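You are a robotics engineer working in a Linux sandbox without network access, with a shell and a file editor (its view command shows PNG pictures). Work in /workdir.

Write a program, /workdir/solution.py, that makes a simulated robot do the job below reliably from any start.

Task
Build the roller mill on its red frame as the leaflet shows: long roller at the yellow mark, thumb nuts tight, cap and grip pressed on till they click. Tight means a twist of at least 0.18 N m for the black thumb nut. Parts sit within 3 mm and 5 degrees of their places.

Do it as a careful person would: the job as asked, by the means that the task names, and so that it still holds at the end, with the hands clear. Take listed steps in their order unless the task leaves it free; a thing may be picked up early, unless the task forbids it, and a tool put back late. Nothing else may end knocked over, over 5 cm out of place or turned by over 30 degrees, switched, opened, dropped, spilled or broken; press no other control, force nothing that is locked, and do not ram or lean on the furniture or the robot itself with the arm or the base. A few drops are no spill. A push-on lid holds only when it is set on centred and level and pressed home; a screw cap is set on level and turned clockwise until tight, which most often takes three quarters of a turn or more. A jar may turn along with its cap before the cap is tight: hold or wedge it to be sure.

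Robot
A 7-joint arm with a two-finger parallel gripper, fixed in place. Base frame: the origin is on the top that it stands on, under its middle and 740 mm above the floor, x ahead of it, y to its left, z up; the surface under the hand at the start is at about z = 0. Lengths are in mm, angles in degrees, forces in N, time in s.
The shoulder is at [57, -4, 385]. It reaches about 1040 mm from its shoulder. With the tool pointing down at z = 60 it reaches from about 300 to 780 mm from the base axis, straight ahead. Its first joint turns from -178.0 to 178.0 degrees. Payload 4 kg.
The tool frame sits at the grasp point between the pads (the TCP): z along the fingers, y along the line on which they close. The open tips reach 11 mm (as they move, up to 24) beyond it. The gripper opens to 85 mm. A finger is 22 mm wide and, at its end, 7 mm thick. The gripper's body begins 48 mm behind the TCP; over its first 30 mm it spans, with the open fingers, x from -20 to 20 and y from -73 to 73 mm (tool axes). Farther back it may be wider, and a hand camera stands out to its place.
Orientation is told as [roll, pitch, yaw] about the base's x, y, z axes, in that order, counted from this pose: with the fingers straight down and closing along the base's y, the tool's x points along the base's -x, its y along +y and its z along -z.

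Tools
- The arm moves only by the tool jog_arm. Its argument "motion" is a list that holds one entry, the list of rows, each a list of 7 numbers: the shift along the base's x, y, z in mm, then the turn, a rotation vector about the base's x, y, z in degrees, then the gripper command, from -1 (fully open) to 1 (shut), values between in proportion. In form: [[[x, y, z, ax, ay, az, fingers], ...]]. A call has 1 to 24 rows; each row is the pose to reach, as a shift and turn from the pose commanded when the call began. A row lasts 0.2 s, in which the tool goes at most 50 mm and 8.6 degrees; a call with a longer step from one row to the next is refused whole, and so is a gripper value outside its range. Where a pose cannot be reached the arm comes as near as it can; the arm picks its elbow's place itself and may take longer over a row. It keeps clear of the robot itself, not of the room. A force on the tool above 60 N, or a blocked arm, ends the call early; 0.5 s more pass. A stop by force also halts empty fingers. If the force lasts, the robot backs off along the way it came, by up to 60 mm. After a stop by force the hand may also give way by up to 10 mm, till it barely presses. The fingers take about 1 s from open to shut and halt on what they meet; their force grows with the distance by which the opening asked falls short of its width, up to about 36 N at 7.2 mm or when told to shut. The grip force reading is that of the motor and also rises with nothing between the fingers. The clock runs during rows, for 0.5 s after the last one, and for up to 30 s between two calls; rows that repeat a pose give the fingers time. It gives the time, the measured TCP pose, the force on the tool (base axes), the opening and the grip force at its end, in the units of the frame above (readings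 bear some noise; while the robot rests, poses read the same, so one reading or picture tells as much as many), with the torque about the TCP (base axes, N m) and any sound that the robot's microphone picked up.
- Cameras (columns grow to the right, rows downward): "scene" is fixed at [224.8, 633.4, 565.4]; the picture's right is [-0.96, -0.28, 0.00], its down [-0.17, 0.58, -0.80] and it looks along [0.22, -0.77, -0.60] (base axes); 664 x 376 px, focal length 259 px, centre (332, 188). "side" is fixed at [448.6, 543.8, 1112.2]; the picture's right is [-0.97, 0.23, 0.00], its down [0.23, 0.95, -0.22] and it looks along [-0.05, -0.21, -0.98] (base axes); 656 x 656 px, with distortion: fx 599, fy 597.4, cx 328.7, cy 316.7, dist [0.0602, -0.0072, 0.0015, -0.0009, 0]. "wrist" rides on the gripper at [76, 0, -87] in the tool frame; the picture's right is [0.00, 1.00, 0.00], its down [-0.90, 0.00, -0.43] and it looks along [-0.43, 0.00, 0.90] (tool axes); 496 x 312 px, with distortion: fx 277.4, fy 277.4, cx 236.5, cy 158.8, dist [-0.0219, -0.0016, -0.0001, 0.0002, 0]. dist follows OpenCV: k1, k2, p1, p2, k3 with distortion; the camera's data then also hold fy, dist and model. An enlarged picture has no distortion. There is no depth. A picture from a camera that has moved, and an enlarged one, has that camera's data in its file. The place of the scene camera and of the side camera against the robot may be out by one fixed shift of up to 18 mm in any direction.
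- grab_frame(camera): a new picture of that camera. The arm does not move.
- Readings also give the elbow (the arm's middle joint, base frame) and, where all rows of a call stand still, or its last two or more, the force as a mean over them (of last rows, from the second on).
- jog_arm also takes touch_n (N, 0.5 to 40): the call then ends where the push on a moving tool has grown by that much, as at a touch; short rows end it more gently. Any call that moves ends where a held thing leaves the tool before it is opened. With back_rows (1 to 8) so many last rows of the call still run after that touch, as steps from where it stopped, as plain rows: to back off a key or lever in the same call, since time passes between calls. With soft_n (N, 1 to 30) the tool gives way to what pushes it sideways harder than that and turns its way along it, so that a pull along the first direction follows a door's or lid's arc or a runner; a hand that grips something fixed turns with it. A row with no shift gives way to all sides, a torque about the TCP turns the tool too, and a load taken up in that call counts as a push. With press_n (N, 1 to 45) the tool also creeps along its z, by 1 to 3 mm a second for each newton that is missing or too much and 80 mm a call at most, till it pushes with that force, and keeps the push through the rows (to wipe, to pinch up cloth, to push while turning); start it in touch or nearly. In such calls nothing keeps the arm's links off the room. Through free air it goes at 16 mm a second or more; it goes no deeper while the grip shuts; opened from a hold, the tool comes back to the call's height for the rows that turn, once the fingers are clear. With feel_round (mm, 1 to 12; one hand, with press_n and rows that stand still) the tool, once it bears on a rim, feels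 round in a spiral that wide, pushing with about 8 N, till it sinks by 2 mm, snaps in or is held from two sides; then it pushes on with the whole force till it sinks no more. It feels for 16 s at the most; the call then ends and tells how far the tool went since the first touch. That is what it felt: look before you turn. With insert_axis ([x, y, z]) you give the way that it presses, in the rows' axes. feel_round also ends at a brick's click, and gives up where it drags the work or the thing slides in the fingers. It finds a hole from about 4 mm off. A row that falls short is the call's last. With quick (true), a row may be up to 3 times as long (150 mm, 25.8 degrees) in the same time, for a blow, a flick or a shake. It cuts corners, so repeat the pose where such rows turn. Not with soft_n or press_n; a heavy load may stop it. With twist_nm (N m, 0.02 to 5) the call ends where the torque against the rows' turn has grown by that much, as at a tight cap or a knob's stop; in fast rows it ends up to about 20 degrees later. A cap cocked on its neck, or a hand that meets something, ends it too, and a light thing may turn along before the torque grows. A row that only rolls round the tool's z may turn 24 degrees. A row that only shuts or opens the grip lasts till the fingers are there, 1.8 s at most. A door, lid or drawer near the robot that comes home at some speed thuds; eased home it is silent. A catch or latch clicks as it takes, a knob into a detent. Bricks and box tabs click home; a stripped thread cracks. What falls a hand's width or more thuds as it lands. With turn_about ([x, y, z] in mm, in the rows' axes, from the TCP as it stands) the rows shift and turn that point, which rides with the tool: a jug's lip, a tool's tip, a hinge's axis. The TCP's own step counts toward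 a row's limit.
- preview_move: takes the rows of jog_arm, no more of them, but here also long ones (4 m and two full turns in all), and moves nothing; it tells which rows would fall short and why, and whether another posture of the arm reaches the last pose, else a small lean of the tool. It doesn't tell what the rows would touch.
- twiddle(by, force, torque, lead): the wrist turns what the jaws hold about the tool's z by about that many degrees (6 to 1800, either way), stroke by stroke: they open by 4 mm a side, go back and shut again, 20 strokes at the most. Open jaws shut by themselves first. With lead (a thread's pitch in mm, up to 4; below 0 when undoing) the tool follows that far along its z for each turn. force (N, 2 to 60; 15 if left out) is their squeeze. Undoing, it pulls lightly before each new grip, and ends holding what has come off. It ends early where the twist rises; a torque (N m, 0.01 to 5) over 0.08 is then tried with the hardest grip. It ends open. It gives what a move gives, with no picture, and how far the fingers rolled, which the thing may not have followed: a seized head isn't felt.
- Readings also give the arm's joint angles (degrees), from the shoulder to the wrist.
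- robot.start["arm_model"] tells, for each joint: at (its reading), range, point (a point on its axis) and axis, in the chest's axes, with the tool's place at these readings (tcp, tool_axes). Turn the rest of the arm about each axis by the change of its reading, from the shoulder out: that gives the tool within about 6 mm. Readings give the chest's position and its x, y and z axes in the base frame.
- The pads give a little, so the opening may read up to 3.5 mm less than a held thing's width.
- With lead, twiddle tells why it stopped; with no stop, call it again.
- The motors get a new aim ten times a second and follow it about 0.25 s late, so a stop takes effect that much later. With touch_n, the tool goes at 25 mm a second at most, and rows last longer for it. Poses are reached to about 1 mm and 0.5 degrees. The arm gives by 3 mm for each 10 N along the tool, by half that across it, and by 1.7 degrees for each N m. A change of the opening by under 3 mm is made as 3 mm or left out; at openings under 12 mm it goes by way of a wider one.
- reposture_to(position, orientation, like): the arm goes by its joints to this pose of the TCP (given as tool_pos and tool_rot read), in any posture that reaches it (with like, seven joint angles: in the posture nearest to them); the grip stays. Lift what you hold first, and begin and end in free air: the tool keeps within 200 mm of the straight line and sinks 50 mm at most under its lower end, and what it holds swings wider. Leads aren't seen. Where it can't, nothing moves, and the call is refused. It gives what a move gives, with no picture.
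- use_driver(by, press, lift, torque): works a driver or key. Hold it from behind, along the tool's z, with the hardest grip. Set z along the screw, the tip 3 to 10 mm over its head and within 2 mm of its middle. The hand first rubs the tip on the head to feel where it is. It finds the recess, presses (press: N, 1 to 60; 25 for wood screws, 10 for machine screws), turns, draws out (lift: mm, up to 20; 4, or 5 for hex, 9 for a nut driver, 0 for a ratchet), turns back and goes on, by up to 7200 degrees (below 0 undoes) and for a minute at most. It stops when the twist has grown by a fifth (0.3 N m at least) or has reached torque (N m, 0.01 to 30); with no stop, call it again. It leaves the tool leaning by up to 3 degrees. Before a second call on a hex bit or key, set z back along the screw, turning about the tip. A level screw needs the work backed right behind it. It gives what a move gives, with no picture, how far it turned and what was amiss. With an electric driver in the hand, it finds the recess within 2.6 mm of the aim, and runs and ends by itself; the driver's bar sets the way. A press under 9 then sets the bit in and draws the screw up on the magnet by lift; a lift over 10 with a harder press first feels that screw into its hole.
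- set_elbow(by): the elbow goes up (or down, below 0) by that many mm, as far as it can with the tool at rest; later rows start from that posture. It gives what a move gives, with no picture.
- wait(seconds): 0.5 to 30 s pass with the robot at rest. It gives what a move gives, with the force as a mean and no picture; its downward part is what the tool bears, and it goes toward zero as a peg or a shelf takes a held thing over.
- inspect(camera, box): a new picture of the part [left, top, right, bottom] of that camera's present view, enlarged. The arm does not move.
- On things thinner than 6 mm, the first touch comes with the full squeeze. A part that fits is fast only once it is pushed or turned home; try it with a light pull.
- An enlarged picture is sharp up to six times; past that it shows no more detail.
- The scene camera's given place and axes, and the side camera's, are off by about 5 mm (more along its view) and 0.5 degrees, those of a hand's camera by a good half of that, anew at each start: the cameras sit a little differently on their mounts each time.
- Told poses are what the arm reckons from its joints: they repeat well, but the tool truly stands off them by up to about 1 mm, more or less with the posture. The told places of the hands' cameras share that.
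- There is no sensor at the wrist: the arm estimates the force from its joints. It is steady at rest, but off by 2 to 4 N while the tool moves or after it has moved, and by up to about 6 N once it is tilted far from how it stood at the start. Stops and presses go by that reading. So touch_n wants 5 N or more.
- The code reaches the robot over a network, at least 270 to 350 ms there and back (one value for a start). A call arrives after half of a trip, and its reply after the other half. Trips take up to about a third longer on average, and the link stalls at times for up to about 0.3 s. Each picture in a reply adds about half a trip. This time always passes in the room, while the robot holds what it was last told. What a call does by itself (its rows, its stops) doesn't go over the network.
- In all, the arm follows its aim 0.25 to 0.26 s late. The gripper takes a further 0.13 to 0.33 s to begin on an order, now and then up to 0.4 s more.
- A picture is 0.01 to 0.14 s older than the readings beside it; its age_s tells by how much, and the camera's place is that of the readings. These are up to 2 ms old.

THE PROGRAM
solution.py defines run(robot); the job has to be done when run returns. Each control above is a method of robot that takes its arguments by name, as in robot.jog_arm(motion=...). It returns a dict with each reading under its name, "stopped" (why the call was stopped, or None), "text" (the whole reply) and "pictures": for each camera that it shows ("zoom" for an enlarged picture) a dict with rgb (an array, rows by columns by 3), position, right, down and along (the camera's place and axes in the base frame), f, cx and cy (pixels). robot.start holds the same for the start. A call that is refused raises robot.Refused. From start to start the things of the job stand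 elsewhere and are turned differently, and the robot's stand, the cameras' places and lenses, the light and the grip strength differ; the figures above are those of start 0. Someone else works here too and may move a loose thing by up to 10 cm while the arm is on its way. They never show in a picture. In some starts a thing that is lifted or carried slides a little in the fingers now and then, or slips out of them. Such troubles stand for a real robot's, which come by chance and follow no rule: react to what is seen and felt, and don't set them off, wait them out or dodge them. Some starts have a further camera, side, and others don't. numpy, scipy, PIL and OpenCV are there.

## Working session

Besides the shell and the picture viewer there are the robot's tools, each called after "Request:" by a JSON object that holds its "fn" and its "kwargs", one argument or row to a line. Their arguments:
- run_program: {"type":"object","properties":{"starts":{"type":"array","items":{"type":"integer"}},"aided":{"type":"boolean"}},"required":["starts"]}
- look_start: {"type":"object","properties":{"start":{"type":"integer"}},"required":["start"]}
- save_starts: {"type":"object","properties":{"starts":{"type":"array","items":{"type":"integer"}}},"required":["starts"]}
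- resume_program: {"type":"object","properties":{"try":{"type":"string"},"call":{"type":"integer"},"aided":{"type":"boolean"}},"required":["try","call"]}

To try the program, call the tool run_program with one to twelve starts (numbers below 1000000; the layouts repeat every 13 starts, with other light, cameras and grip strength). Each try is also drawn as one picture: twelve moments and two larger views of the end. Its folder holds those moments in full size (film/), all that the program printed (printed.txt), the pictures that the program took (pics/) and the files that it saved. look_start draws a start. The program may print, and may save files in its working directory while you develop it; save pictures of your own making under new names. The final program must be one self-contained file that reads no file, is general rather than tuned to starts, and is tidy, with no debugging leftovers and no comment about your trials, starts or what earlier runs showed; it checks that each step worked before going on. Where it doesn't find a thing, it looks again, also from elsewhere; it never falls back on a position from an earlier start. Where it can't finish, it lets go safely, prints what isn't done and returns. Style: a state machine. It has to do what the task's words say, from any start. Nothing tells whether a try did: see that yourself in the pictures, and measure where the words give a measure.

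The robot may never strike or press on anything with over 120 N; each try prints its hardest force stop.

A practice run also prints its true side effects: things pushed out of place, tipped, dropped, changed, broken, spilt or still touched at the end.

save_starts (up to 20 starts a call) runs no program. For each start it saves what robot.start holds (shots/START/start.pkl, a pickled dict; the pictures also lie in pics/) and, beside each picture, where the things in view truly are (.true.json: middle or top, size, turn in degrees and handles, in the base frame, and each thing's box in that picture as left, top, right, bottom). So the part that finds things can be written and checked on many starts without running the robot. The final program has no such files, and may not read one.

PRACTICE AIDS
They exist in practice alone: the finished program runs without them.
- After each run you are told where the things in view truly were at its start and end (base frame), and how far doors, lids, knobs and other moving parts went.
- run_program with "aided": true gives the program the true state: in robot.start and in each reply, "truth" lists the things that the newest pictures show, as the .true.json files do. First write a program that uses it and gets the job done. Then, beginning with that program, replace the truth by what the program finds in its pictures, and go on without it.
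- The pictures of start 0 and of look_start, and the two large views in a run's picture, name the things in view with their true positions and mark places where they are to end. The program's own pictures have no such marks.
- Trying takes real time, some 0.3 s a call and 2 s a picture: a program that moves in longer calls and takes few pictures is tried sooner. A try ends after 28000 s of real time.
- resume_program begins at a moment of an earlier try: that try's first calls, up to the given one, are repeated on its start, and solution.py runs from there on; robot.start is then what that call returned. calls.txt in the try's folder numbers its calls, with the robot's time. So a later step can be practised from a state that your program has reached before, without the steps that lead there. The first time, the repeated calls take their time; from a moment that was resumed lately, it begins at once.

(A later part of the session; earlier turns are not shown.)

Request:
{"fn": "run_program", "kwargs": {
  "starts": [39,42,47,48,49,51,43,44,45,46]
}}

```text
start 39: the program ran to its end; ended at 2514 s after 971 calls; force stops 0; side effects: none; picture: runs/032_start39/film.png
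truly, at the start (base frame, mm): bronze bush middle [414.0, 332.0, 9.0], turned 148.0 degrees; bronze bush middle [415.0, 63.0, 9.0], turned -7.0 degrees; long drive roller middle [679.0, 78.0, 69.0], turned 147.0 degrees; roller washer middle [647.0, 317.0, 39.0], turned -177.0 degrees; spacer tube middle [702.0, 319.0, 65.0], turned -177.0 degrees; cheek panel middle [707.0, 205.0, 65.0], turned -177.0 degrees; roller gear middle [-14.0, 263.0, 10.0], turned -135.0 degrees; bronze bush middle [472.0, 323.0, 9.0], turned -22.0 degrees; bronze bush middle [269.0, 394.0, 9.0], turned 139.0 degrees; short idler roller middle [579.0, 137.0, 60.0], turned 40.0 degrees; roller washer middle [649.0, 262.0, 39.0], turned -177.0 degrees; spacer tube middle [704.0, 265.0, 65.0], turned -177.0 degrees; cheek panel middle [657.0, 202.0, 65.0], turned -177.0 degrees; roller gear middle [150.0, 95.0, 10.0], turned 156.0 degrees; bearing plate middle [300.0, 48.0, 6.0], turned 174.0 degrees; crank arm middle [-126.0, 186.0, 18.0], turned -152.0 degrees
truly, at the end (base frame, mm): bronze bush middle [357.0, 169.0, 115.0], turned -149.0 degrees; bronze bush middle [323.0, 170.0, 115.0], turned -123.0 degrees; long drive roller middle [357.0, 169.0, 93.0], turned -178.0 degrees; roller washer middle [323.0, 170.0, 101.0], turned -168.0 degrees; spacer tube middle [274.0, 170.0, 67.0], turned 134.0 degrees; cheek panel middle [298.0, 170.0, 67.0], turned -180.0 degrees; roller gear middle [357.0, 169.0, 134.0], turned 117.0 degrees; bronze bush middle [357.0, 170.0, 29.0], turned -83.0 degrees; bronze bush middle [323.0, 170.0, 29.0], turned -71.0 degrees; short idler roller middle [323.0, 170.0, 84.0], turned 71.0 degrees; roller washer middle [357.0, 169.0, 101.0], turned 153.0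 degrees; spacer tube middle [406.0, 171.0, 67.0], turned -165.0 degrees; cheek panel middle [382.0, 170.0, 67.0], turned 180.0 degrees; roller gear middle [323.0, 170.0, 134.0], turned 137.0 degrees; bearing plate middle [340.0, 170.0, 110.0], turned -180.0 degrees; crank arm middle [373.0, 199.0, 161.0], turned 62.0 degrees
bush at the marked side: the part slipped out of the fingers
cheek panel at the other side: the cheek panel at the other side does not sit in its place
The mill is built.

start 42: the program ran to its end; ended at 4066 s after 1637 calls; force stops 0; side effects: mm bush high a on the floor; picture: runs/032_start42/film.png
truly, at the start (base frame, mm): bronze bush middle [357.0, 435.0, 9.0], turned 121.0 degrees; bronze bush middle [506.0, 493.0, 9.0], turned 87.0 degrees; long drive roller middle [705.0, 185.0, 69.0], turned -128.0 degrees; roller washer middle [698.0, 397.0, 39.0], turned 173.0 degrees; spacer tube middle [753.0, 390.0, 65.0], turned 173.0 degrees; cheek panel middle [738.0, 276.0, 65.0], turned 173.0 degrees; roller gear middle [455.0, 162.0, 10.0], turned 164.0 degrees; bronze bush middle [491.0, 363.0, 9.0], turned -66.0 degrees; bronze bush middle [487.0, 257.0, 23.0], turned -34.0 degrees; short idler roller middle [589.0, 125.0, 60.0], turned -35.0 degrees; roller washer middle [691.0, 342.0, 39.0], turned 173.0 degrees; spacer tube middle [746.0, 335.0, 65.0], turned 173.0 degrees; cheek panel middle [689.0, 282.0, 65.0], turned 173.0 degrees; roller gear middle [35.0, 480.0, 10.0], turned 87.0 degrees; bearing plate middle [261.0, 138.0, 6.0], turned 19.0 degrees; crank arm middle [114.0, 458.0, 18.0], turned 78.0 degrees
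truly, at the end (base frame, mm): bronze bush middle [407.0, 270.0, 115.0], turned 110.0 degrees; bronze bush middle [264.0, 584.0, -731.0], turned -84.0 degrees; long drive roller middle [407.0, 270.0, 93.0], turned -99.0 degrees; roller washer middle [373.0, 270.0, 101.0], turned 145.0 degrees; spacer tube middle [324.0, 270.0, 67.0], turned 133.0 degrees; cheek panel middle [349.0, 270.0, 67.0], turned 0.0 degrees; roller gear middle [455.0, 162.0, 10.0], turned 164.0 degrees; bronze bush middle [373.0, 270.0, 29.0], turned -94.0 degrees; bronze bush middle [407.0, 270.0, 29.0], turned -36.0 degrees; short idler roller middle [373.0, 270.0, 84.0], turned -20.0 degrees; roller washer middle [407.0, 270.0, 101.0], turned -174.0 degrees; spacer tube middle [456.0, 270.0, 67.0], turned 134.0 degrees; cheek panel middle [432.0, 270.0, 67.0], turned -180.0 degrees; roller gear middle [35.0, 480.0, 10.0], turned 87.0 degrees; bearing plate middle [390.0, 271.0, 110.0], turned -180.0 degrees; crank arm middle [114.0, 458.0, 18.0], turned 78.0 degrees
bearing plate: the part slipped out of the fingers
upper bush on the short roller: the part slipped out of the fingers
upper bush on the short roller: there is no bush that the hand can take
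upper bush on the short roller: there is no bush that the hand can take
upper bush on the short roller: the bush is no longer there
upper bush on the short roller: the bush is no longer there
upper bush on the short roller: there is no bush that the hand can take
Not done: upper bush on the short roller, thumb nut at the marked side, thumb nut at the other side, gear on the long roller, gear on the short roller, crank, grip, cap

start 47: the program ran to its end; ended at 2058 s after 816 calls; force stops 0; side effects: none; picture: runs/032_start47/film.png
truly, at the start (base frame, mm): bronze bush middle [330.0, 303.0, 9.0], turned -8.0 degrees; bronze bush middle [424.0, 333.0, 9.0], turned -113.0 degrees; long drive roller middle [618.0, 95.0, 69.0], turned -173.0 degrees; roller washer middle [669.0, 299.0, 39.0], turned -178.0 degrees; spacer tube middle [724.0, 301.0, 65.0], turned -178.0 degrees; cheek panel middle [728.0, 186.0, 65.0], turned -178.0 degrees; roller gear middle [468.0, 109.0, 10.0], turned 57.0 degrees; bronze bush middle [796.0, 338.0, 9.0], turned 12.0 degrees; bronze bush middle [640.0, 381.0, 9.0], turned 89.0 degrees; short idler roller middle [553.0, 90.0, 60.0], turned 94.0 degrees; roller washer middle [671.0, 244.0, 39.0], turned -178.0 degrees; spacer tube middle [726.0, 246.0, 65.0], turned -178.0 degrees; cheek panel middle [678.0, 185.0, 65.0], turned -178.0 degrees; roller gear middle [187.0, 291.0, 10.0], turned 146.0 degrees; bearing plate middle [-72.0, 307.0, 6.0], turned 1.0 degrees; crank arm middle [278.0, 88.0, 18.0], turned -64.0 degrees
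truly, at the end (base frame, mm): bronze bush middle [357.0, 220.0, 29.0], turned 59.0 degrees; bronze bush middle [323.0, 220.0, 29.0], turned -172.0 degrees; long drive roller middle [357.0, 220.0, 93.0], turned -117.0 degrees; roller washer middle [323.0, 220.0, 101.0], turned -135.0 degrees; spacer tube middle [274.0, 220.0, 67.0], turned 135.0 degrees; cheek panel middle [298.0, 220.0, 67.0], turned 180.0 degrees; roller gear middle [358.0, 220.0, 134.0], turned 55.0 degrees; bronze bush middle [323.0, 220.0, 115.0], turned -53.0 degrees; bronze bush middle [358.0, 220.0, 115.0], turned 104.0 degrees; short idler roller middle [323.0, 220.0, 84.0], turned 165.0 degrees; roller washer middle [358.0, 220.0, 101.0], turned -177.0 degrees; spacer tube middle [405.0, 220.0, 67.0], turned 168.0 degrees; cheek panel middle [382.0, 220.0, 67.0], turned 180.0 degrees; roller gear middle [323.0, 220.0, 134.0], turned 110.0 degrees; bearing plate middle [341.0, 220.0, 110.0], turned 180.0 degrees; crank arm middle [374.0, 249.0, 161.0], turned 62.0 degrees
cheek panel at the other side: the part would not go in
gear on the short roller: the part would not go in
The mill is built.

start 48: the program ran to its end; ended at 2109 s after 837 calls; force stops 0; side effects: none; picture: runs/032_start48/film.png
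truly, at the start (base frame, mm): bronze bush middle [469.0, 25.0, 9.0], turned -119.0 degrees; bronze bush middle [602.0, 24.0, 9.0], turned 139.0 degrees; long drive roller middle [559.0, -35.0, 69.0], turned 7.0 degrees; roller washer middle [736.0, 259.0, 39.0], turned 179.0 degrees; spacer tube middle [791.0, 258.0, 65.0], turned 179.0 degrees; cheek panel middle [790.0, 143.0, 65.0], turned 179.0 degrees; roller gear middle [381.0, 294.0, 10.0], turned 136.0 degrees; bronze bush middle [457.0, 231.0, 9.0], turned -175.0 degrees; bronze bush middle [392.0, 25.0, 9.0], turned -110.0 degrees; short idler roller middle [519.0, 33.0, 16.0], turned -179.0 degrees; roller washer middle [736.0, 204.0, 39.0], turned 179.0 degrees; spacer tube middle [791.0, 203.0, 65.0], turned 179.0 degrees; cheek panel middle [740.0, 144.0, 65.0], turned 179.0 degrees; roller gear middle [192.0, 241.0, 10.0], turned -110.0 degrees; bearing plate middle [230.0, -14.0, 6.0], turned -176.0 degrees; crank arm middle [150.0, 132.0, 18.0], turned -135.0 degrees
truly, at the end (base frame, mm): bronze bush middle [373.0, 120.0, 29.0], turned -25.0 degrees; bronze bush middle [373.0, 120.0, 115.0], turned -172.0 degrees; long drive roller middle [406.0, 120.0, 93.0], turned 58.0 degrees; roller washer middle [373.0, 120.0, 101.0], turned -167.0 degrees; spacer tube middle [324.0, 120.0, 67.0], turned -30.0 degrees; cheek panel middle [348.0, 120.0, 67.0], turned 0.0 degrees; roller gear middle [407.0, 120.0, 134.0], turned 120.0 degrees; bronze bush middle [407.0, 120.0, 115.0], turned -164.0 degrees; bronze bush middle [407.0, 119.0, 29.0], turned 136.0 degrees; short idler roller middle [373.0, 120.0, 84.0], turned -168.0 degrees; roller washer middle [406.0, 120.0, 101.0], turned -167.0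 degrees; spacer tube middle [455.0, 120.0, 67.0], turned 151.0 degrees; cheek panel middle [432.0, 120.0, 67.0], turned 180.0 degrees; roller gear middle [373.0, 120.0, 134.0], turned -166.0 degrees; bearing plate middle [390.0, 120.0, 110.0], turned -180.0 degrees; crank arm middle [424.0, 150.0, 161.0], turned 60.0 degrees
bush at the other side: the bush is no longer there
The mill is built.

start 49: the program ran to its end; ended at 1984 s after 765 calls; force stops 0; side effects: none; picture: runs/032_start49/film.png
truly, at the start (base frame, mm): bronze bush middle [618.0, 422.0, 9.0], turned -87.0 degrees; bronze bush middle [520.0, 278.0, 9.0], turned -110.0 degrees; long drive roller middle [561.0, 136.0, 69.0], turned -65.0 degrees; roller washer middle [714.0, 333.0, 39.0], turned 171.0 degrees; spacer tube middle [768.0, 324.0, 65.0], turned 171.0 degrees; cheek panel middle [750.0, 210.0, 65.0], turned 171.0 degrees; roller gear middle [304.0, 343.0, 10.0], turned 22.0 degrees; bronze bush middle [508.0, 82.0, 9.0], turned 90.0 degrees; bronze bush middle [627.0, 85.0, 9.0], turned -97.0 degrees; short idler roller middle [497.0, 191.0, 74.0], turned 167.0 degrees; roller washer middle [705.0, 278.0, 39.0], turned 171.0 degrees; spacer tube middle [759.0, 270.0, 65.0], turned 171.0 degrees; cheek panel middle [700.0, 218.0, 65.0], turned 171.0 degrees; roller gear middle [235.0, 112.0, 10.0], turned 150.0 degrees; bearing plate middle [386.0, 97.0, 6.0], turned 178.0 degrees; crank arm middle [169.0, 206.0, 18.0], turned -156.0 degrees
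truly, at the end (base frame, mm): bronze bush middle [372.0, 220.0, 115.0], turned -112.0 degrees; bronze bush middle [407.0, 220.0, 29.0], turned -153.0 degrees; long drive roller middle [407.0, 220.0, 93.0], turned -59.0 degrees; roller washer middle [373.0, 219.0, 101.0], turned 151.0 degrees; spacer tube middle [324.0, 220.0, 67.0], turned -46.0 degrees; cheek panel middle [348.0, 220.0, 67.0], turned -180.0 degrees; roller gear middle [407.0, 220.0, 134.0], turned -5.0 degrees; bronze bush middle [373.0, 220.0, 29.0], turned 74.0 degrees; bronze bush middle [407.0, 220.0, 115.0], turned -94.0 degrees; short idler roller middle [373.0, 220.0, 84.0], turned 137.0 degrees; roller washer middle [407.0, 220.0, 101.0], turned 136.0 degrees; spacer tube middle [456.0, 219.0, 67.0], turned 135.0 degrees; cheek panel middle [431.0, 220.0, 67.0], turned -180.0 degrees; roller gear middle [373.0, 220.0, 134.0], turned 140.0 degrees; bearing plate middle [390.0, 220.0, 110.0], turned 180.0 degrees; crank arm middle [424.0, 250.0, 161.0], turned 60.0 degrees
The mill is built.

start 51: the program ran to its end; ended at 1881 s after 730 calls; force stops 0; side effects: none; picture: runs/032_start51/film.png
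truly, at the start (base frame, mm): bronze bush middle [418.0, 303.0, 9.0], turned 62.0 degrees; bronze bush middle [374.0, 366.0, 9.0], turned 160.0 degrees; long drive roller middle [689.0, 133.0, 69.0], turned -107.0 degrees; roller washer middle [666.0, 347.0, 39.0], turned -169.0 degrees; spacer tube middle [720.0, 357.0, 65.0], turned -169.0 degrees; cheek panel middle [741.0, 244.0, 65.0], turned -169.0 degrees; roller gear middle [373.0, 111.0, 10.0], turned 36.0 degrees; bronze bush middle [817.0, 339.0, 9.0], turned 62.0 degrees; bronze bush middle [330.0, 337.0, 9.0], turned 7.0 degrees; short idler roller middle [614.0, 161.0, 60.0], turned 98.0 degrees; roller washer middle [676.0, 293.0, 39.0], turned -169.0 degrees; spacer tube middle [730.0, 303.0, 65.0], turned -169.0 degrees; cheek panel middle [692.0, 235.0, 65.0], turned -169.0 degrees; roller gear middle [255.0, 299.0, 10.0], turned -72.0 degrees; bearing plate middle [194.0, 168.0, 6.0], turned 143.0 degrees; crank arm middle [224.0, 390.0, 18.0], turned -26.0 degrees
truly, at the end (base frame, mm): bronze bush middle [407.0, 220.0, 29.0], turned 24.0 degrees; bronze bush middle [407.0, 220.0, 115.0], turned 144.0 degrees; long drive roller middle [406.0, 220.0, 93.0], turned -116.0 degrees; roller washer middle [372.0, 221.0, 101.0], turned 176.0 degrees; spacer tube middle [324.0, 220.0, 67.0], turned 135.0 degrees; cheek panel middle [349.0, 220.0, 67.0], turned -180.0 degrees; roller gear middle [407.0, 220.0, 134.0], turned 58.0 degrees; bronze bush middle [372.0, 220.0, 115.0], turned -169.0 degrees; bronze bush middle [373.0, 220.0, 29.0], turned -8.0 degrees; short idler roller middle [372.0, 220.0, 84.0], turned 130.0 degrees; roller washer middle [406.0, 220.0, 101.0], turned -176.0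 degrees; spacer tube middle [456.0, 220.0, 67.0], turned 150.0 degrees; cheek panel middle [432.0, 220.0, 67.0], turned 180.0 degrees; roller gear middle [372.0, 220.0, 134.0], turned 14.0 degrees; bearing plate middle [390.0, 220.0, 110.0], turned 180.0 degrees; crank arm middle [423.0, 249.0, 161.0], turned 62.0 degrees
upper bush on the short roller: the bush is no longer there
The mill is built.

start 43: the program ran to its end; ended at 1881 s after 760 calls; force stops 0; side effects: none; picture: runs/032_start43/film.png
truly, at the start (base frame, mm): bronze bush middle [354.0, 487.0, 9.0], turned -174.0 degrees; bronze bush middle [503.0, 184.0, 9.0], turned 57.0 degrees; long drive roller middle [665.0, 167.0, 69.0], turned 113.0 degrees; roller washer middle [653.0, 375.0, 39.0], turned -178.0 degrees; spacer tube middle [708.0, 377.0, 65.0], turned -178.0 degrees; cheek panel middle [712.0, 262.0, 65.0], turned -178.0 degrees; roller gear middle [1.0, 286.0, 10.0], turned -157.0 degrees; bronze bush middle [506.0, 452.0, 9.0], turned -130.0 degrees; bronze bush middle [417.0, 126.0, 9.0], turned -139.0 degrees; short idler roller middle [568.0, 132.0, 60.0], turned 22.0 degrees; roller washer middle [655.0, 320.0, 39.0], turned -178.0 degrees; spacer tube middle [710.0, 322.0, 65.0], turned -178.0 degrees; cheek panel middle [662.0, 260.0, 65.0], turned -178.0 degrees; roller gear middle [173.0, 353.0, 10.0], turned 4.0 degrees; bearing plate middle [177.0, 119.0, 6.0], turned -178.0 degrees; crank arm middle [54.0, 429.0, 18.0], turned 97.0 degrees
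truly, at the end (base frame, mm): bronze bush middle [358.0, 271.0, 115.0], turned -157.0 degrees; bronze bush middle [323.0, 270.0, 29.0], turned 57.0 degrees; long drive roller middle [358.0, 270.0, 93.0], turned 124.0 degrees; roller washer middle [323.0, 270.0, 101.0], turned -167.0 degrees; spacer tube middle [274.0, 270.0, 67.0], turned 119.0 degrees; cheek panel middle [298.0, 270.0, 67.0], turned -180.0 degrees; roller gear middle [323.0, 270.0, 134.0], turned 110.0 degrees; bronze bush middle [323.0, 270.0, 115.0], turned -150.0 degrees; bronze bush middle [357.0, 269.0, 29.0], turned 113.0 degrees; short idler roller middle [323.0, 270.0, 84.0], turned 42.0 degrees; roller washer middle [358.0, 271.0, 101.0], turned 138.0 degrees; spacer tube middle [406.0, 270.0, 67.0], turned 179.0 degrees; cheek panel middle [382.0, 270.0, 67.0], turned 180.0 degrees; roller gear middle [358.0, 271.0, 134.0], turned -124.0 degrees; bearing plate middle [340.0, 271.0, 110.0], turned 180.0 degrees; crank arm middle [375.0, 301.0, 160.0], turned 61.0 degrees
The mill is built.

start 44: the program ran to its end; ended at 948 s after 494 calls; force stops 0; side effects: none; picture: runs/032_start44/film.png
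truly, at the start (base frame, mm): bronze bush middle [420.0, -195.0, 9.0], turned -96.0 degrees; bronze bush middle [692.0, 12.0, 9.0], turned 80.0 degrees; long drive roller middle [560.0, -313.0, 69.0], turned 61.0 degrees; roller washer middle [744.0, -205.0, 39.0], turned 136.0 degrees; spacer tube middle [783.0, -244.0, 65.0], turned 136.0 degrees; cheek panel middle [702.0, -326.0, 65.0], turned 136.0 degrees; roller gear middle [330.0, -85.0, 10.0], turned -54.0 degrees; bronze bush middle [812.0, -151.0, 9.0], turned 49.0 degrees; bronze bush middle [523.0, -4.0, 9.0], turned -65.0 degrees; short idler roller middle [478.0, -250.0, 60.0], turned 36.0 degrees; roller washer middle [705.0, -245.0, 39.0], turned 136.0 degrees; spacer tube middle [744.0, -283.0, 65.0], turned 136.0 degrees; cheek panel middle [667.0, -291.0, 65.0], turned 136.0 degrees; roller gear middle [304.0, 246.0, 10.0], turned 103.0 degrees; bearing plate middle [218.0, 152.0, 6.0], turned 163.0 degrees; crank arm middle [258.0, 292.0, 18.0], turned 44.0 degrees
truly, at the end (base frame, mm): bronze bush middle [420.0, -38.0, 29.0], turned 12.0 degrees; bronze bush middle [692.0, 12.0, 9.0], turned 80.0 degrees; long drive roller middle [444.0, -62.0, 93.0], turned 76.0 degrees; roller washer middle [744.0, -205.0, 39.0], turned 136.0 degrees; spacer tube middle [783.0, -244.0, 65.0], turned 136.0 degrees; cheek panel middle [402.0, -20.0, 67.0], turned 135.0 degrees; roller gear middle [330.0, -85.0, 10.0], turned -54.0 degrees; bronze bush middle [812.0, -151.0, 9.0], turned 49.0 degrees; bronze bush middle [444.0, -62.0, 29.0], turned -97.0 degrees; short idler roller middle [478.0, -250.0, 60.0], turned 36.0 degrees; roller washer middle [705.0, -245.0, 39.0], turned 136.0 degrees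; spacer tube middle [744.0, -283.0, 65.0], turned 136.0 degrees; cheek panel middle [461.0, -79.0, 67.0], turned 135.0 degrees; roller gear middle [304.0, 246.0, 10.0], turned 103.0 degrees; bearing plate middle [218.0, 152.0, 6.0], turned 163.0 degrees; crank arm middle [258.0, 292.0, 18.0], turned 44.0 degrees
cheek panel at the marked side: the cheek panel at the marked side does not sit in its place
short roller: the short roller is no longer there
short roller: the short roller is no longer there
short roller: the short roller is no longer there
short roller: the short roller is no longer there
short roller: the short roller is no longer there
short roller: the short roller is no longer there
short roller: the short roller is no longer there
short roller: the short roller is no longer there
short roller: the short roller is no longer there
short roller: the short roller is no longer there
short roller: the short roller is no longer there
short roller: the short roller is no longer there
Not done: short roller, washer on the long roller, washer on the short roller, spacer tube at the marked side, spacer tube at the other side, bearing plate, upper bush on the long roller, upper bush on the short roller, thumb nut at the marked side, thumb nut at the other side, gear on the long roller, gear on the short roller, crank, grip, cap

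start 45: the program ran to its end; ended at 2159 s after 828 calls; force stops 0; side effects: none; picture: runs/032_start45/film.png
truly, at the start (base frame, mm): bronze bush middle [514.0, 427.0, 10.0], turned 12.0 degrees; bronze bush middle [519.0, 322.0, 9.0], turned 130.0 degrees; long drive roller middle [621.0, 95.0, 69.0], turned -161.0 degrees; roller washer middle [729.0, 309.0, 39.0], turned 165.0 degrees; spacer tube middle [782.0, 294.0, 65.0], turned 165.0 degrees; cheek panel middle [752.0, 183.0, 65.0], turned 165.0 degrees; roller gear middle [479.0, 384.0, 10.0], turned 106.0 degrees; bronze bush middle [688.0, 110.0, 9.0], turned 96.0 degrees; bronze bush middle [489.0, 133.0, 9.0], turned -124.0 degrees; short idler roller middle [588.0, 91.0, 16.0], turned -11.0 degrees; roller washer middle [715.0, 256.0, 39.0], turned 165.0 degrees; spacer tube middle [768.0, 241.0, 65.0], turned 165.0 degrees; cheek panel middle [704.0, 197.0, 65.0], turned 165.0 degrees; roller gear middle [251.0, 291.0, 10.0], turned 96.0 degrees; bearing plate middle [183.0, 128.0, 6.0], turned -6.0 degrees; crank arm middle [85.0, 272.0, 18.0], turned 65.0 degrees
truly, at the end (base frame, mm): bronze bush middle [373.0, 220.0, 115.0], turned -131.0 degrees; bronze bush middle [373.0, 219.0, 29.0], turned 69.0 degrees; long drive roller middle [407.0, 219.0, 93.0], turned -119.0 degrees; roller washer middle [373.0, 220.0, 101.0], turned 153.0 degrees; spacer tube middle [324.0, 220.0, 67.0], turned -46.0 degrees; cheek panel middle [349.0, 220.0, 67.0], turned -180.0 degrees; roller gear middle [373.0, 219.0, 134.0], turned 81.0 degrees; bronze bush middle [407.0, 220.0, 115.0], turned 103.0 degrees; bronze bush middle [407.0, 219.0, 29.0], turned -116.0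 degrees; short idler roller middle [373.0, 219.0, 84.0], turned 19.0 degrees; roller washer middle [407.0, 219.0, 101.0], turned -180.0 degrees; spacer tube middle [456.0, 220.0, 67.0], turned 119.0 degrees; cheek panel middle [432.0, 220.0, 67.0], turned 180.0 degrees; roller gear middle [407.0, 220.0, 134.0], turned -6.0 degrees; bearing plate middle [389.0, 220.0, 110.0], turned 0.0 degrees; crank arm middle [425.0, 249.0, 161.0], turned 59.0 degrees
bush at the other side: the bush is no longer there
The mill is built.

start 46: the program ran to its end; ended at 3705 s after 1584 calls; force stops 0; side effects: none; picture: runs/032_start46/film.png
truly, at the start (base frame, mm): bronze bush middle [365.0, 373.0, 9.0], turned 88.0 degrees; bronze bush middle [536.0, 294.0, 9.0], turned 145.0 degrees; long drive roller middle [656.0, 167.0, 69.0], turned 33.0 degrees; roller washer middle [696.0, 374.0, 39.0], turned 176.0 degrees; spacer tube middle [751.0, 370.0, 65.0], turned 176.0 degrees; cheek panel middle [743.0, 255.0, 65.0], turned 176.0 degrees; roller gear middle [161.0, 403.0, 10.0], turned -103.0 degrees; bronze bush middle [751.0, 176.0, 9.0], turned 20.0 degrees; bronze bush middle [774.0, 460.0, 9.0], turned -94.0 degrees; short idler roller middle [577.0, 166.0, 60.0], turned 13.0 degrees; roller washer middle [692.0, 319.0, 39.0], turned 176.0 degrees; spacer tube middle [747.0, 315.0, 65.0], turned 176.0 degrees; cheek panel middle [693.0, 259.0, 65.0], turned 176.0 degrees; roller gear middle [-61.0, 326.0, 10.0], turned -62.0 degrees; bearing plate middle [90.0, 301.0, 6.0], turned -170.0 degrees; crank arm middle [408.0, 425.0, 18.0], turned 70.0 degrees
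truly, at the end (base frame, mm): bronze bush middle [365.0, 373.0, 9.0], turned 88.0 degrees; bronze bush middle [536.0, 294.0, 9.0], turned 145.0 degrees; long drive roller middle [408.0, 270.0, 93.0], turned 64.0 degrees; roller washer middle [373.0, 271.0, 101.0], turned 147.0 degrees; spacer tube middle [611.0, 152.0, 8.0], turned -180.0 degrees; cheek panel middle [349.0, 270.0, 67.0], turned 180.0 degrees; roller gear middle [161.0, 403.0, 10.0], turned -103.0 degrees; bronze bush middle [407.0, 270.0, 29.0], turned 65.0 degrees; bronze bush middle [373.0, 270.0, 29.0], turned 146.0 degrees; short idler roller middle [372.0, 271.0, 84.0], turned -94.0 degrees; roller washer middle [408.0, 271.0, 101.0], turned 169.0 degrees; spacer tube middle [457.0, 270.0, 67.0], turned 134.0 degrees; cheek panel middle [432.0, 270.0, 67.0], turned 180.0 degrees; roller gear middle [-61.0, 326.0, 10.0], turned -62.0 degrees; bearing plate middle [90.0, 301.0, 6.0], turned -170.0 degrees; crank arm middle [408.0, 425.0, 18.0], turned 70.0 degrees
cheek panel at the marked side: the cheek panel at the marked side does not sit in its place
cheek panel at the other side: the cheek panel at the other side does not sit in its place
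short roller: the part slipped out of the fingers
short roller: the part slipped out of the fingers
spacer tube at the other side: the spacer tube is no longer there
spacer tube at the other side: there is no spacer tube that the hand can take
spacer tube at the other side: there is no spacer tube that the hand can take
spacer tube at the other side: there is no spacer tube that the hand can take
Not done: spacer tube at the other side, bearing plate, upper bush on the long roller, upper bush on the short roller, thumb nut at the marked side, thumb nut at the other side, gear on the long roller, gear on the short roller, crank, grip, cap
```

```bash
cd /workdir; cat /tmp/z8a.txt; cat dev/lg; echo; grep -n "short roller" runs/032_start44/log.txt | head -3; dev/lg 32_44 | grep -A22 "plan short" | head -50 | cut -c1-200
```

```text
0 bush [477.  58.  10.] 73 on mill [-44. 107.  10.] direct 4s
1 bush [262.  69.  11.] 90 on mill [-203.  -37.   11.] stage90 stage0 direct 19s
2 bush [362.  27.  23.] 180 on mill [-103.    4.   23.] stage90 direct 9s
3 cheek panel [330. -83.   2.] 90 on mill [-48. -96.   3.] stage90 direct 12s
4 long roller [416. 226.  16.] 90 on mill [-206.  183.   16.] stage0 direct 12s
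5 short roller [383. 216.  16.] 90 on mill [-223.  153.   16.] stage0 direct 10s
6 washer [ 519. -116.   17.] 0 on mill [108.  14.  16.] direct 1s
7 spacer tube [343. -59.   8.] 90 on mill [-56. -69.   8.] stage90 stage90 direct 14s
8 bearing plate [217. -17.  28.] 90 on mill [-175. -128.   28.] DRAG DRAG DRAG DRAG DRAG DRAG DRAG 203s
9 thumb nut [ 393. -156.   14.] 90 on mill [  48. -102.   12.] stage90 stage0 direct 85s
10 thumb nut [464.  66.   8.] 180 on mill [-60. 105.   6.] stage90 stage0 direct 103s
11 gear [239. -63.  20.] 90 on mill [-126. -147.   18.] stage60 direct 50s
12 gear [ 457. -261.   14.] 130 on mill [ 168. -132.   12.] stage60 direct 16s
13 gear [489.  12.  10.] 180 on mill [-2. 84.  9.] stage90 stage0 direct 64s
14 crank [246.  -6.  29.] 161 on mill [-161. -101.   29.] NONE 25s
Traceback (most recent call last):
  File "/workdir/dev/z8.py", line 19, in <module>
    m=pl.plan(st,job.mill.seats(st))
  File "/workdir/src/i_plan.py", line 313, in plan
    return next(filter(None, moves), None)
  File "/workdir/src/i_plan.py", line 286, in dragging
    top = thing.middle * (1, 1, 0) + UP * skin[norm((skin - thing.middle)[:, :2]) < 9, 2].max()
                                          ~~~~~~~~~~~~~~~~~~~~~~~~~~~~~~~~~~~~~~~~~~~~~~~~~~~^^
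ValueError: zero-size array to reduction operation maximum which has no identity
#!/bin/bash
# lg RUN_START [pattern] : the log without readings
d=$(ls -d /workdir/runs/$(printf %03d ${1%_*})_start${1#*_})
grep -v "   read" $d/log.txt | grep -vE "${2:-identify|travel|found|ends|mounting|pads|board|close|leaflet}" | cut -c1-${W:-190}

43:[109]   identify 18 [ 574.71 -368.13   10.  ] [('short roller', 0, 0.68), ('long roller', 90, 0.29), ('short roller', 90, 0.28), ('short roller', 90, 0.26), ('gear', 90, 0.24)]
46:[144]   identify 22 [ 474.81 -290.73   10.  ] [('short roller', 0, 0.65), ('short roller', 90, 0.22), ('gear', 90, 0.19), ('crank', 90, 0.15), ('thumb nut', 90, 0.14)]
48:[150] found short roller [ 477.69 -250.14   59.55] 0.0 0.65 
[605]   plan short roller [ 477.69 -250.14   59.55] tilt 0.0 lean 0.0 direct Care(wary=6, room=0.8, air=18.0, drops=(0, 1))
[605] STATE TAKE short roller
[609]   refit 88 short roller match 0.33 by [ 0.65 -0.05 -0.  ] [-0.  0.  0.]
[609] TROUBLE the short roller is no longer there
[609] STATE RECOVER short roller
[610] STATE FIND_PARTS short roller
[629]   second look 90 91 short roller [ 477.97 -249.89   59.55] tilt 0.0 score 0.57 from 0.54
[632] STATE PLAN short roller
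[635]   mill 94 match 0.56 off home [ 0.2   0.37 -0.64] -0.04
[635] STATE CHECK short roller
[636]   check 95 cheek panel match 0.43 by [ 0.09  0.05 -0.12] [-0.01  0.7   0.49]
[637]   check 96 cheek panel match 0.79 by [-0.08 -0.11 -0.53] [0.01 0.07 0.06]
[638]   check 97 long roller match 0.64 by [ 0.63 -0.43  0.08] [ 0.08 -0.06 -0.  ]
[638] STATE PLAN short roller
[639]   plan short roller [ 477.97 -249.89   59.55] tilt 0.0 lean 0.0 direct Care(wary=6, room=0.8, air=18.0, drops=(0, 1))
[639] STATE TAKE short roller
[643]   refit 98 short roller match 0.32 by [ 0.56 -0.49 -0.  ] [-0.  0.  0.]
[643] TROUBLE the short roller is no longer there
[643] STATE RECOVER short roller
[643] STATE FIND_PARTS short roller
[656]   second look 100 101 short roller [ 477.8  -250.19   59.55] tilt 0.0 score 0.56 from 0.54
[659] STATE PLAN short roller
[662]   mill 104 match 0.57 off home [-0.06  0.12 -0.45] -0.06
[662] STATE CHECK short roller
[663]   check 105 cheek panel match 0.43 by [ 0.31 -0.16 -0.1 ] [-0.03 -0.24  1.22]
[664]   check 106 cheek panel match 0.77 by [-0.21  0.13 -0.51] [ 0.07 -0.08 -0.04]
[664]   check 107 long roller match 0.62 by [0.15 0.19 0.15] [ 0.15 -0.07 -0.  ]
[664] STATE PLAN short roller
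[664]   plan short roller [ 477.8  -250.19   59.55] tilt 0.0 lean 0.0 direct Care(wary=6, room=0.8, air=18.0, drops=(0, 1))
[664] STATE TAKE short roller
[668]   refit 108 short roller match 0.34 by [ 0.4 -0.1 -0. ] [-0.  0. -0.]
[668] TROUBLE the short roller is no longer there
[668] STATE RECOVER short roller
[668] STATE FIND_PARTS short roller
[684]   second look 110 111 short roller [ 478.02 -249.95   59.56] tilt 0.0 score 0.56 from 0.54
[688] STATE PLAN short roller
[691]   mill 114 match 0.57 off home [ 0.22  0.2  -0.45] -0.04
[691] STATE CHECK short roller
[691]   check 115 cheek panel match 0.43 by [ 0.02  0.02 -0.06] [ 0.01 -0.16  0.35]
[693]   check 116 cheek panel match 0.77 by [-0.24 -0.03 -0.36] [ 0.05 -0.    0.17]
[693]   check 117 long roller match 0.62 by [ 0.07 -0.1   0.3 ] [ 0.08 -0.07 -0.  ]
[693] STATE PLAN short roller
[694]   plan short roller [ 478.02 -249.95   59.56] tilt 0.0 lean 0.0 direct Care(wary=6, room=0.8, air=18.0, drops=(0, 1))
[694] STATE TAKE short roller
[697]   refit 118 short roller match 0.31 by [ 0.28 -0.35 -0.  ] [0. 0. 0.]
[697] TROUBLE the short roller is no longer there
[697] STATE RECOVER short roller
[698] STATE FIND_PARTS short roller
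[710]   second look 120 121 short roller [ 478.3  -250.06   59.59] tilt 0.0 score 0.57 from 0.56
[714] STATE PLAN short roller
```

```bash
cd /workdir && cat dev/ov2.py | head -30; python dev/ov2.py 32_44 "[88,98,95,96]" 2 1.6; grep -h "refit.*roller" runs/032_*/log.txt | awk '{print $4,$7}' | tr '\n' ' '
```

```text
# overlay of the state as it was just after the picture had been used (that of the next picture, moved with the hand for a load)
exec(open('dev/lib.py').read())
V=load(sys.argv[1]); idx=eval(sys.argv[2]); ims=[]; sc=float(sys.argv[4]) if len(sys.argv)>4 else 1
for i in idx:
    if i>=len(V): continue
    v=V[i]; n=V[min(i+1,len(V)-1)]; w=world_of(n)
    if n.d['load']:
        t=min(w.things,key=lambda t:norm((t.pose-n.d['hand']@n.d['hold']).ravel()))
        t.pose=v.d['hand']@n.d['hold']
    im=cv2.resize(bgr(v),None,fx=sc,fy=sc,interpolation=cv2.INTER_CUBIC if sc>1 else cv2.INTER_AREA)
    if len(sys.argv)<=5:
        for t in w.things:
            if t.kind is not STAND: draw(v,t.kind.shape,t.pose,sc,im,(0,255,0),w.blockers(t))
    ims.append(label(im,v.number))
mont(ims,'view/a.png',int(sys.argv[3]))
long 0.64 short 0.7 long 0.64 short 0.61 long 0.65 short 0.64 long 0.46 short 0.33 short 0.32 short 0.34 short 0.31 short 0.32 short 0.31 short 0.34 short 0.32 short 0.33 short 0.33 short 0.32 short 0.31 long 0.62 short 0.54 short 0.68 long 0.55 short 0.55 short 0.59 short 0.44 short 0.56 long 0.61 short 0.66 long 0.58 short 0.53 short 0.55 long 0.63 short 0.64 long 0.61 short 0.69 
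```

View /workdir/view/a.png

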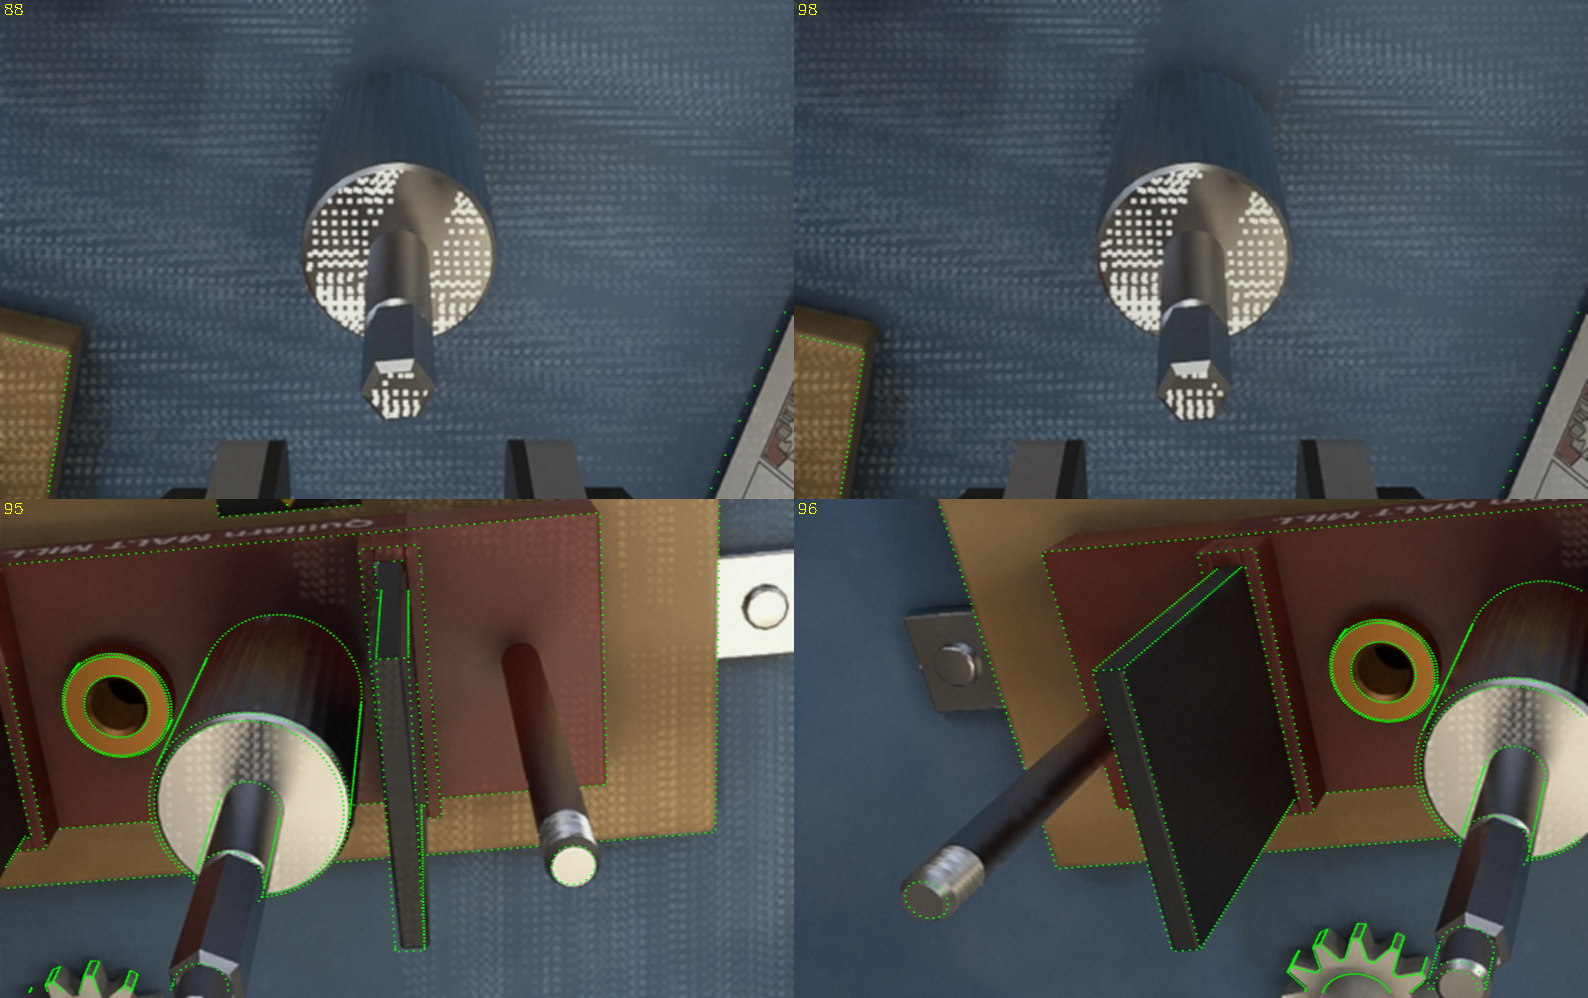

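```bash
cd /workdir && grep -n "TROUBLE\|  plan\|^\[[0-9]*\] found" runs/032_start46/log.txt | sed -n '19,70p' | cut -c1-150
```

```text
266:[665] TROUBLE the cheek panel at the marked side does not sit in its place
270:[665]   plan cheek panel [429.98 269.84  65.82] tilt 3.08 lean 3.08 direct Care(wary=6, room=0.8, air=18.0, drops=(0, 1))
307:[698]   plan cheek panel [743.32 255.02  64.65] tilt 0.0 lean 7.5 direct Care(wary=6, room=0.8, air=18.0, drops=(0, 1))
351:[739] TROUBLE the cheek panel at the other side does not sit in its place
355:[739]   plan cheek panel [346.96 269.97  65.93] tilt 2.77 lean 4.73 direct Care(wary=6, room=0.8, air=18.0, drops=(0, 1))
388:[776]   plan long roller [656.37 166.59  69.06] tilt 0.0 lean 0.0 direct Care(wary=6, room=0.8, air=18.0, drops=(0, 1))
426:[812]   plan short roller [577.43 165.66  59.5 ] tilt 0.0 lean 0.0 direct Care(wary=6, room=0.8, air=18.0, drops=(0, 1))
442:[824] TROUBLE the part slipped out of the fingers
457:[842] found short roller [551.84 182.84  59.59] 0.0 0.6 
468:[850]   plan short roller [551.84 182.84  59.59] tilt 0.0 lean 0.0 direct Care(wary=6, room=0.8, air=18.0, drops=(0, 1))
485:[869] TROUBLE the part slipped out of the fingers
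561:[979] found short roller [444.01 108.4   16.37] 90.0 0.54 
572:[999]   plan short roller [444.01 108.4   16.37] tilt 90.0 lean 0.0 direct Care(wary=0.0, room=0.8, air=7, drops=(0, 1, 2.5, 4))
672:[1128] found short roller [459.64 120.51  16.32] 90.0 0.48 
683:[1145]   plan short roller [459.64 120.51  16.32] tilt 90.0 lean 0.0 direct Care(wary=0.0, room=0.8, air=7, drops=(0, 1, 2.5, 4))
718:[1196] found short roller [493.91 153.38  16.28] 90.0 0.53 
729:[1207]   plan short roller [493.91 153.38  16.28] tilt 90.0 lean 30.0 stage Care(wary=6, room=0.8, air=18.0, drops=(0, 1, 2.5, 4))
757:[1237]   plan short roller [611.29 152.41  59.5 ] tilt 0.0 lean 0.0 direct Care(wary=6, room=0.8, air=18.0, drops=(0, 1))
795:[1269]   plan washer [692.49 318.59  38.8 ] tilt 0.0 lean 0.0 direct Care(wary=6, room=0.8, air=18.0, drops=(0, 1))
837:[1310]   plan washer [696.19 373.46  38.8 ] tilt 0.0 lean 7.5 direct Care(wary=6, room=0.8, air=18.0, drops=(0, 1))
875:[1352]   plan spacer tube [747.36 314.88  65.  ] tilt 0.0 lean 7.5 direct Care(wary=6, room=0.8, air=18.0, drops=(0, 1))
918:[1400]   plan spacer tube [751.07 369.76  65.  ] tilt 0.0 lean 15.0 direct Care(wary=6, room=0.8, air=18.0, drops=(0, 1))
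960:[1462]   plan spacer tube [611.29 152.41  37.  ] tilt 0.0 lean 0.0 direct Care(wary=6, room=0.8, air=18.0, drops=(0, 1))
969:[1467] TROUBLE the spacer tube is no longer there
1168:[1732] TROUBLE there is no spacer tube that the hand can take
1292:[1887] found spacer tube [595.94 139.91   7.88] 90.0 0.4 
1294:[1906]   plan spacer tube [595.94 139.91   7.88] tilt 90.0 lean 0.0 stage Care(wary=6, room=0.8, air=18.0, drops=(0, 1, 2.5, 4))
1496:[2159] found spacer tube [433.46 309.7   14.15] 87.63 0.59 
1498:[2173] TROUBLE there is no spacer tube that the hand can take
1543:[2224] found spacer tube [611.16 152.68   7.82] 90.0 0.6 
1555:[2250]   plan spacer tube [611.16 152.68   7.82] tilt 90.0 lean 0.0 stage Care(wary=6, room=0.8, air=18.0, drops=(0, 1, 2.5, 4))
1660:[2365] found spacer tube [607.46 152.03   7.82] 90.0 0.41 
1672:[2393]   plan spacer tube [607.46 152.03   7.82] tilt 90.0 lean 0.0 stage Care(wary=6, room=0.8, air=18.0, drops=(0, 1, 2.5, 4))
1901:[2674] TROUBLE there is no spacer tube that the hand can take
```

```bash
cd /workdir && grep -n "TROUBLE\|  plan\|^\[[0-9]*\] found\|left the tool\|thud" runs/032_start42/log.txt | sed -n '26,70p' | cut -c1-190
```

```text
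624:[1023]    read 1123.6 [346.  190.3 180.6] F [ 0.2 -1.8 -1.4] gap 20.8 the held thing left the tool; the commanded pose is now the measured one heard: thud
625:[1023] TROUBLE the part slipped out of the fingers
641:[1049] found bearing plate [333.27 170.53   5.8 ] 0.0 0.56 
653:[1057]   plan bearing plate [333.27 170.53   5.8 ] tilt 0.0 lean 0.0 direct Care(wary=6, room=0.8, air=18.0, drops=(0, 1))
692:[1096]   plan bush [356.95 435.34   8.91] tilt 0.0 lean 0.0 direct Care(wary=6, room=0.8, air=18.0, drops=(0, 1))
730:[1131]   plan bush [506.36 492.93   8.99] tilt 0.0 lean 0.0 direct Care(wary=6, room=0.8, air=18.0, drops=(0, 1))
746:[1144]    read 1306.8 [470.4 408.6 142. ] F [-0.2 -0.7 -0.4] gap 0.0 the held thing left the tool; the commanded pose is now the measured one 
747:[1144] TROUBLE the part slipped out of the fingers
749:[1144]    read 1308.1 [469.9 408.7 141.1] F [-1.  -0.7 -0.7] gap 0.0  heard: thud, thud
946:[1470] TROUBLE there is no bush that the hand can take
1150:[1798] TROUBLE there is no bush that the hand can take
1370:[2138] found bush [312.32 232.53  25.72] 99.17 0.49 
1372:[2161]   plan bush [312.32 232.53  25.72] tilt 99.17 lean 40.0 direct Care(wary=0.0, room=0.8, air=7, drops=(0, 1, 2.5, 4))
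1577:[2437] found bush [431.49 233.68  24.6 ] 90.0 0.45 
1579:[2440]   plan bush [431.49 233.68  24.6 ] tilt 90.0 lean 45.0 stage Care(wary=6, room=0.8, air=18.0, drops=(0, 1, 2.5, 4))
1588:[2446] TROUBLE the bush is no longer there
1772:[2690] found bush [753.89 291.98  38.1 ] 73.0 0.43 
1774:[2713]   plan bush [753.89 291.98  38.1 ] tilt 73.0 lean 9.5 stage Care(wary=6, room=0.8, air=18.0, drops=(0, 1, 2.5, 4))
1781:[2723] TROUBLE the bush is no longer there
1949:[2937] TROUBLE there is no bush that the hand can take
```

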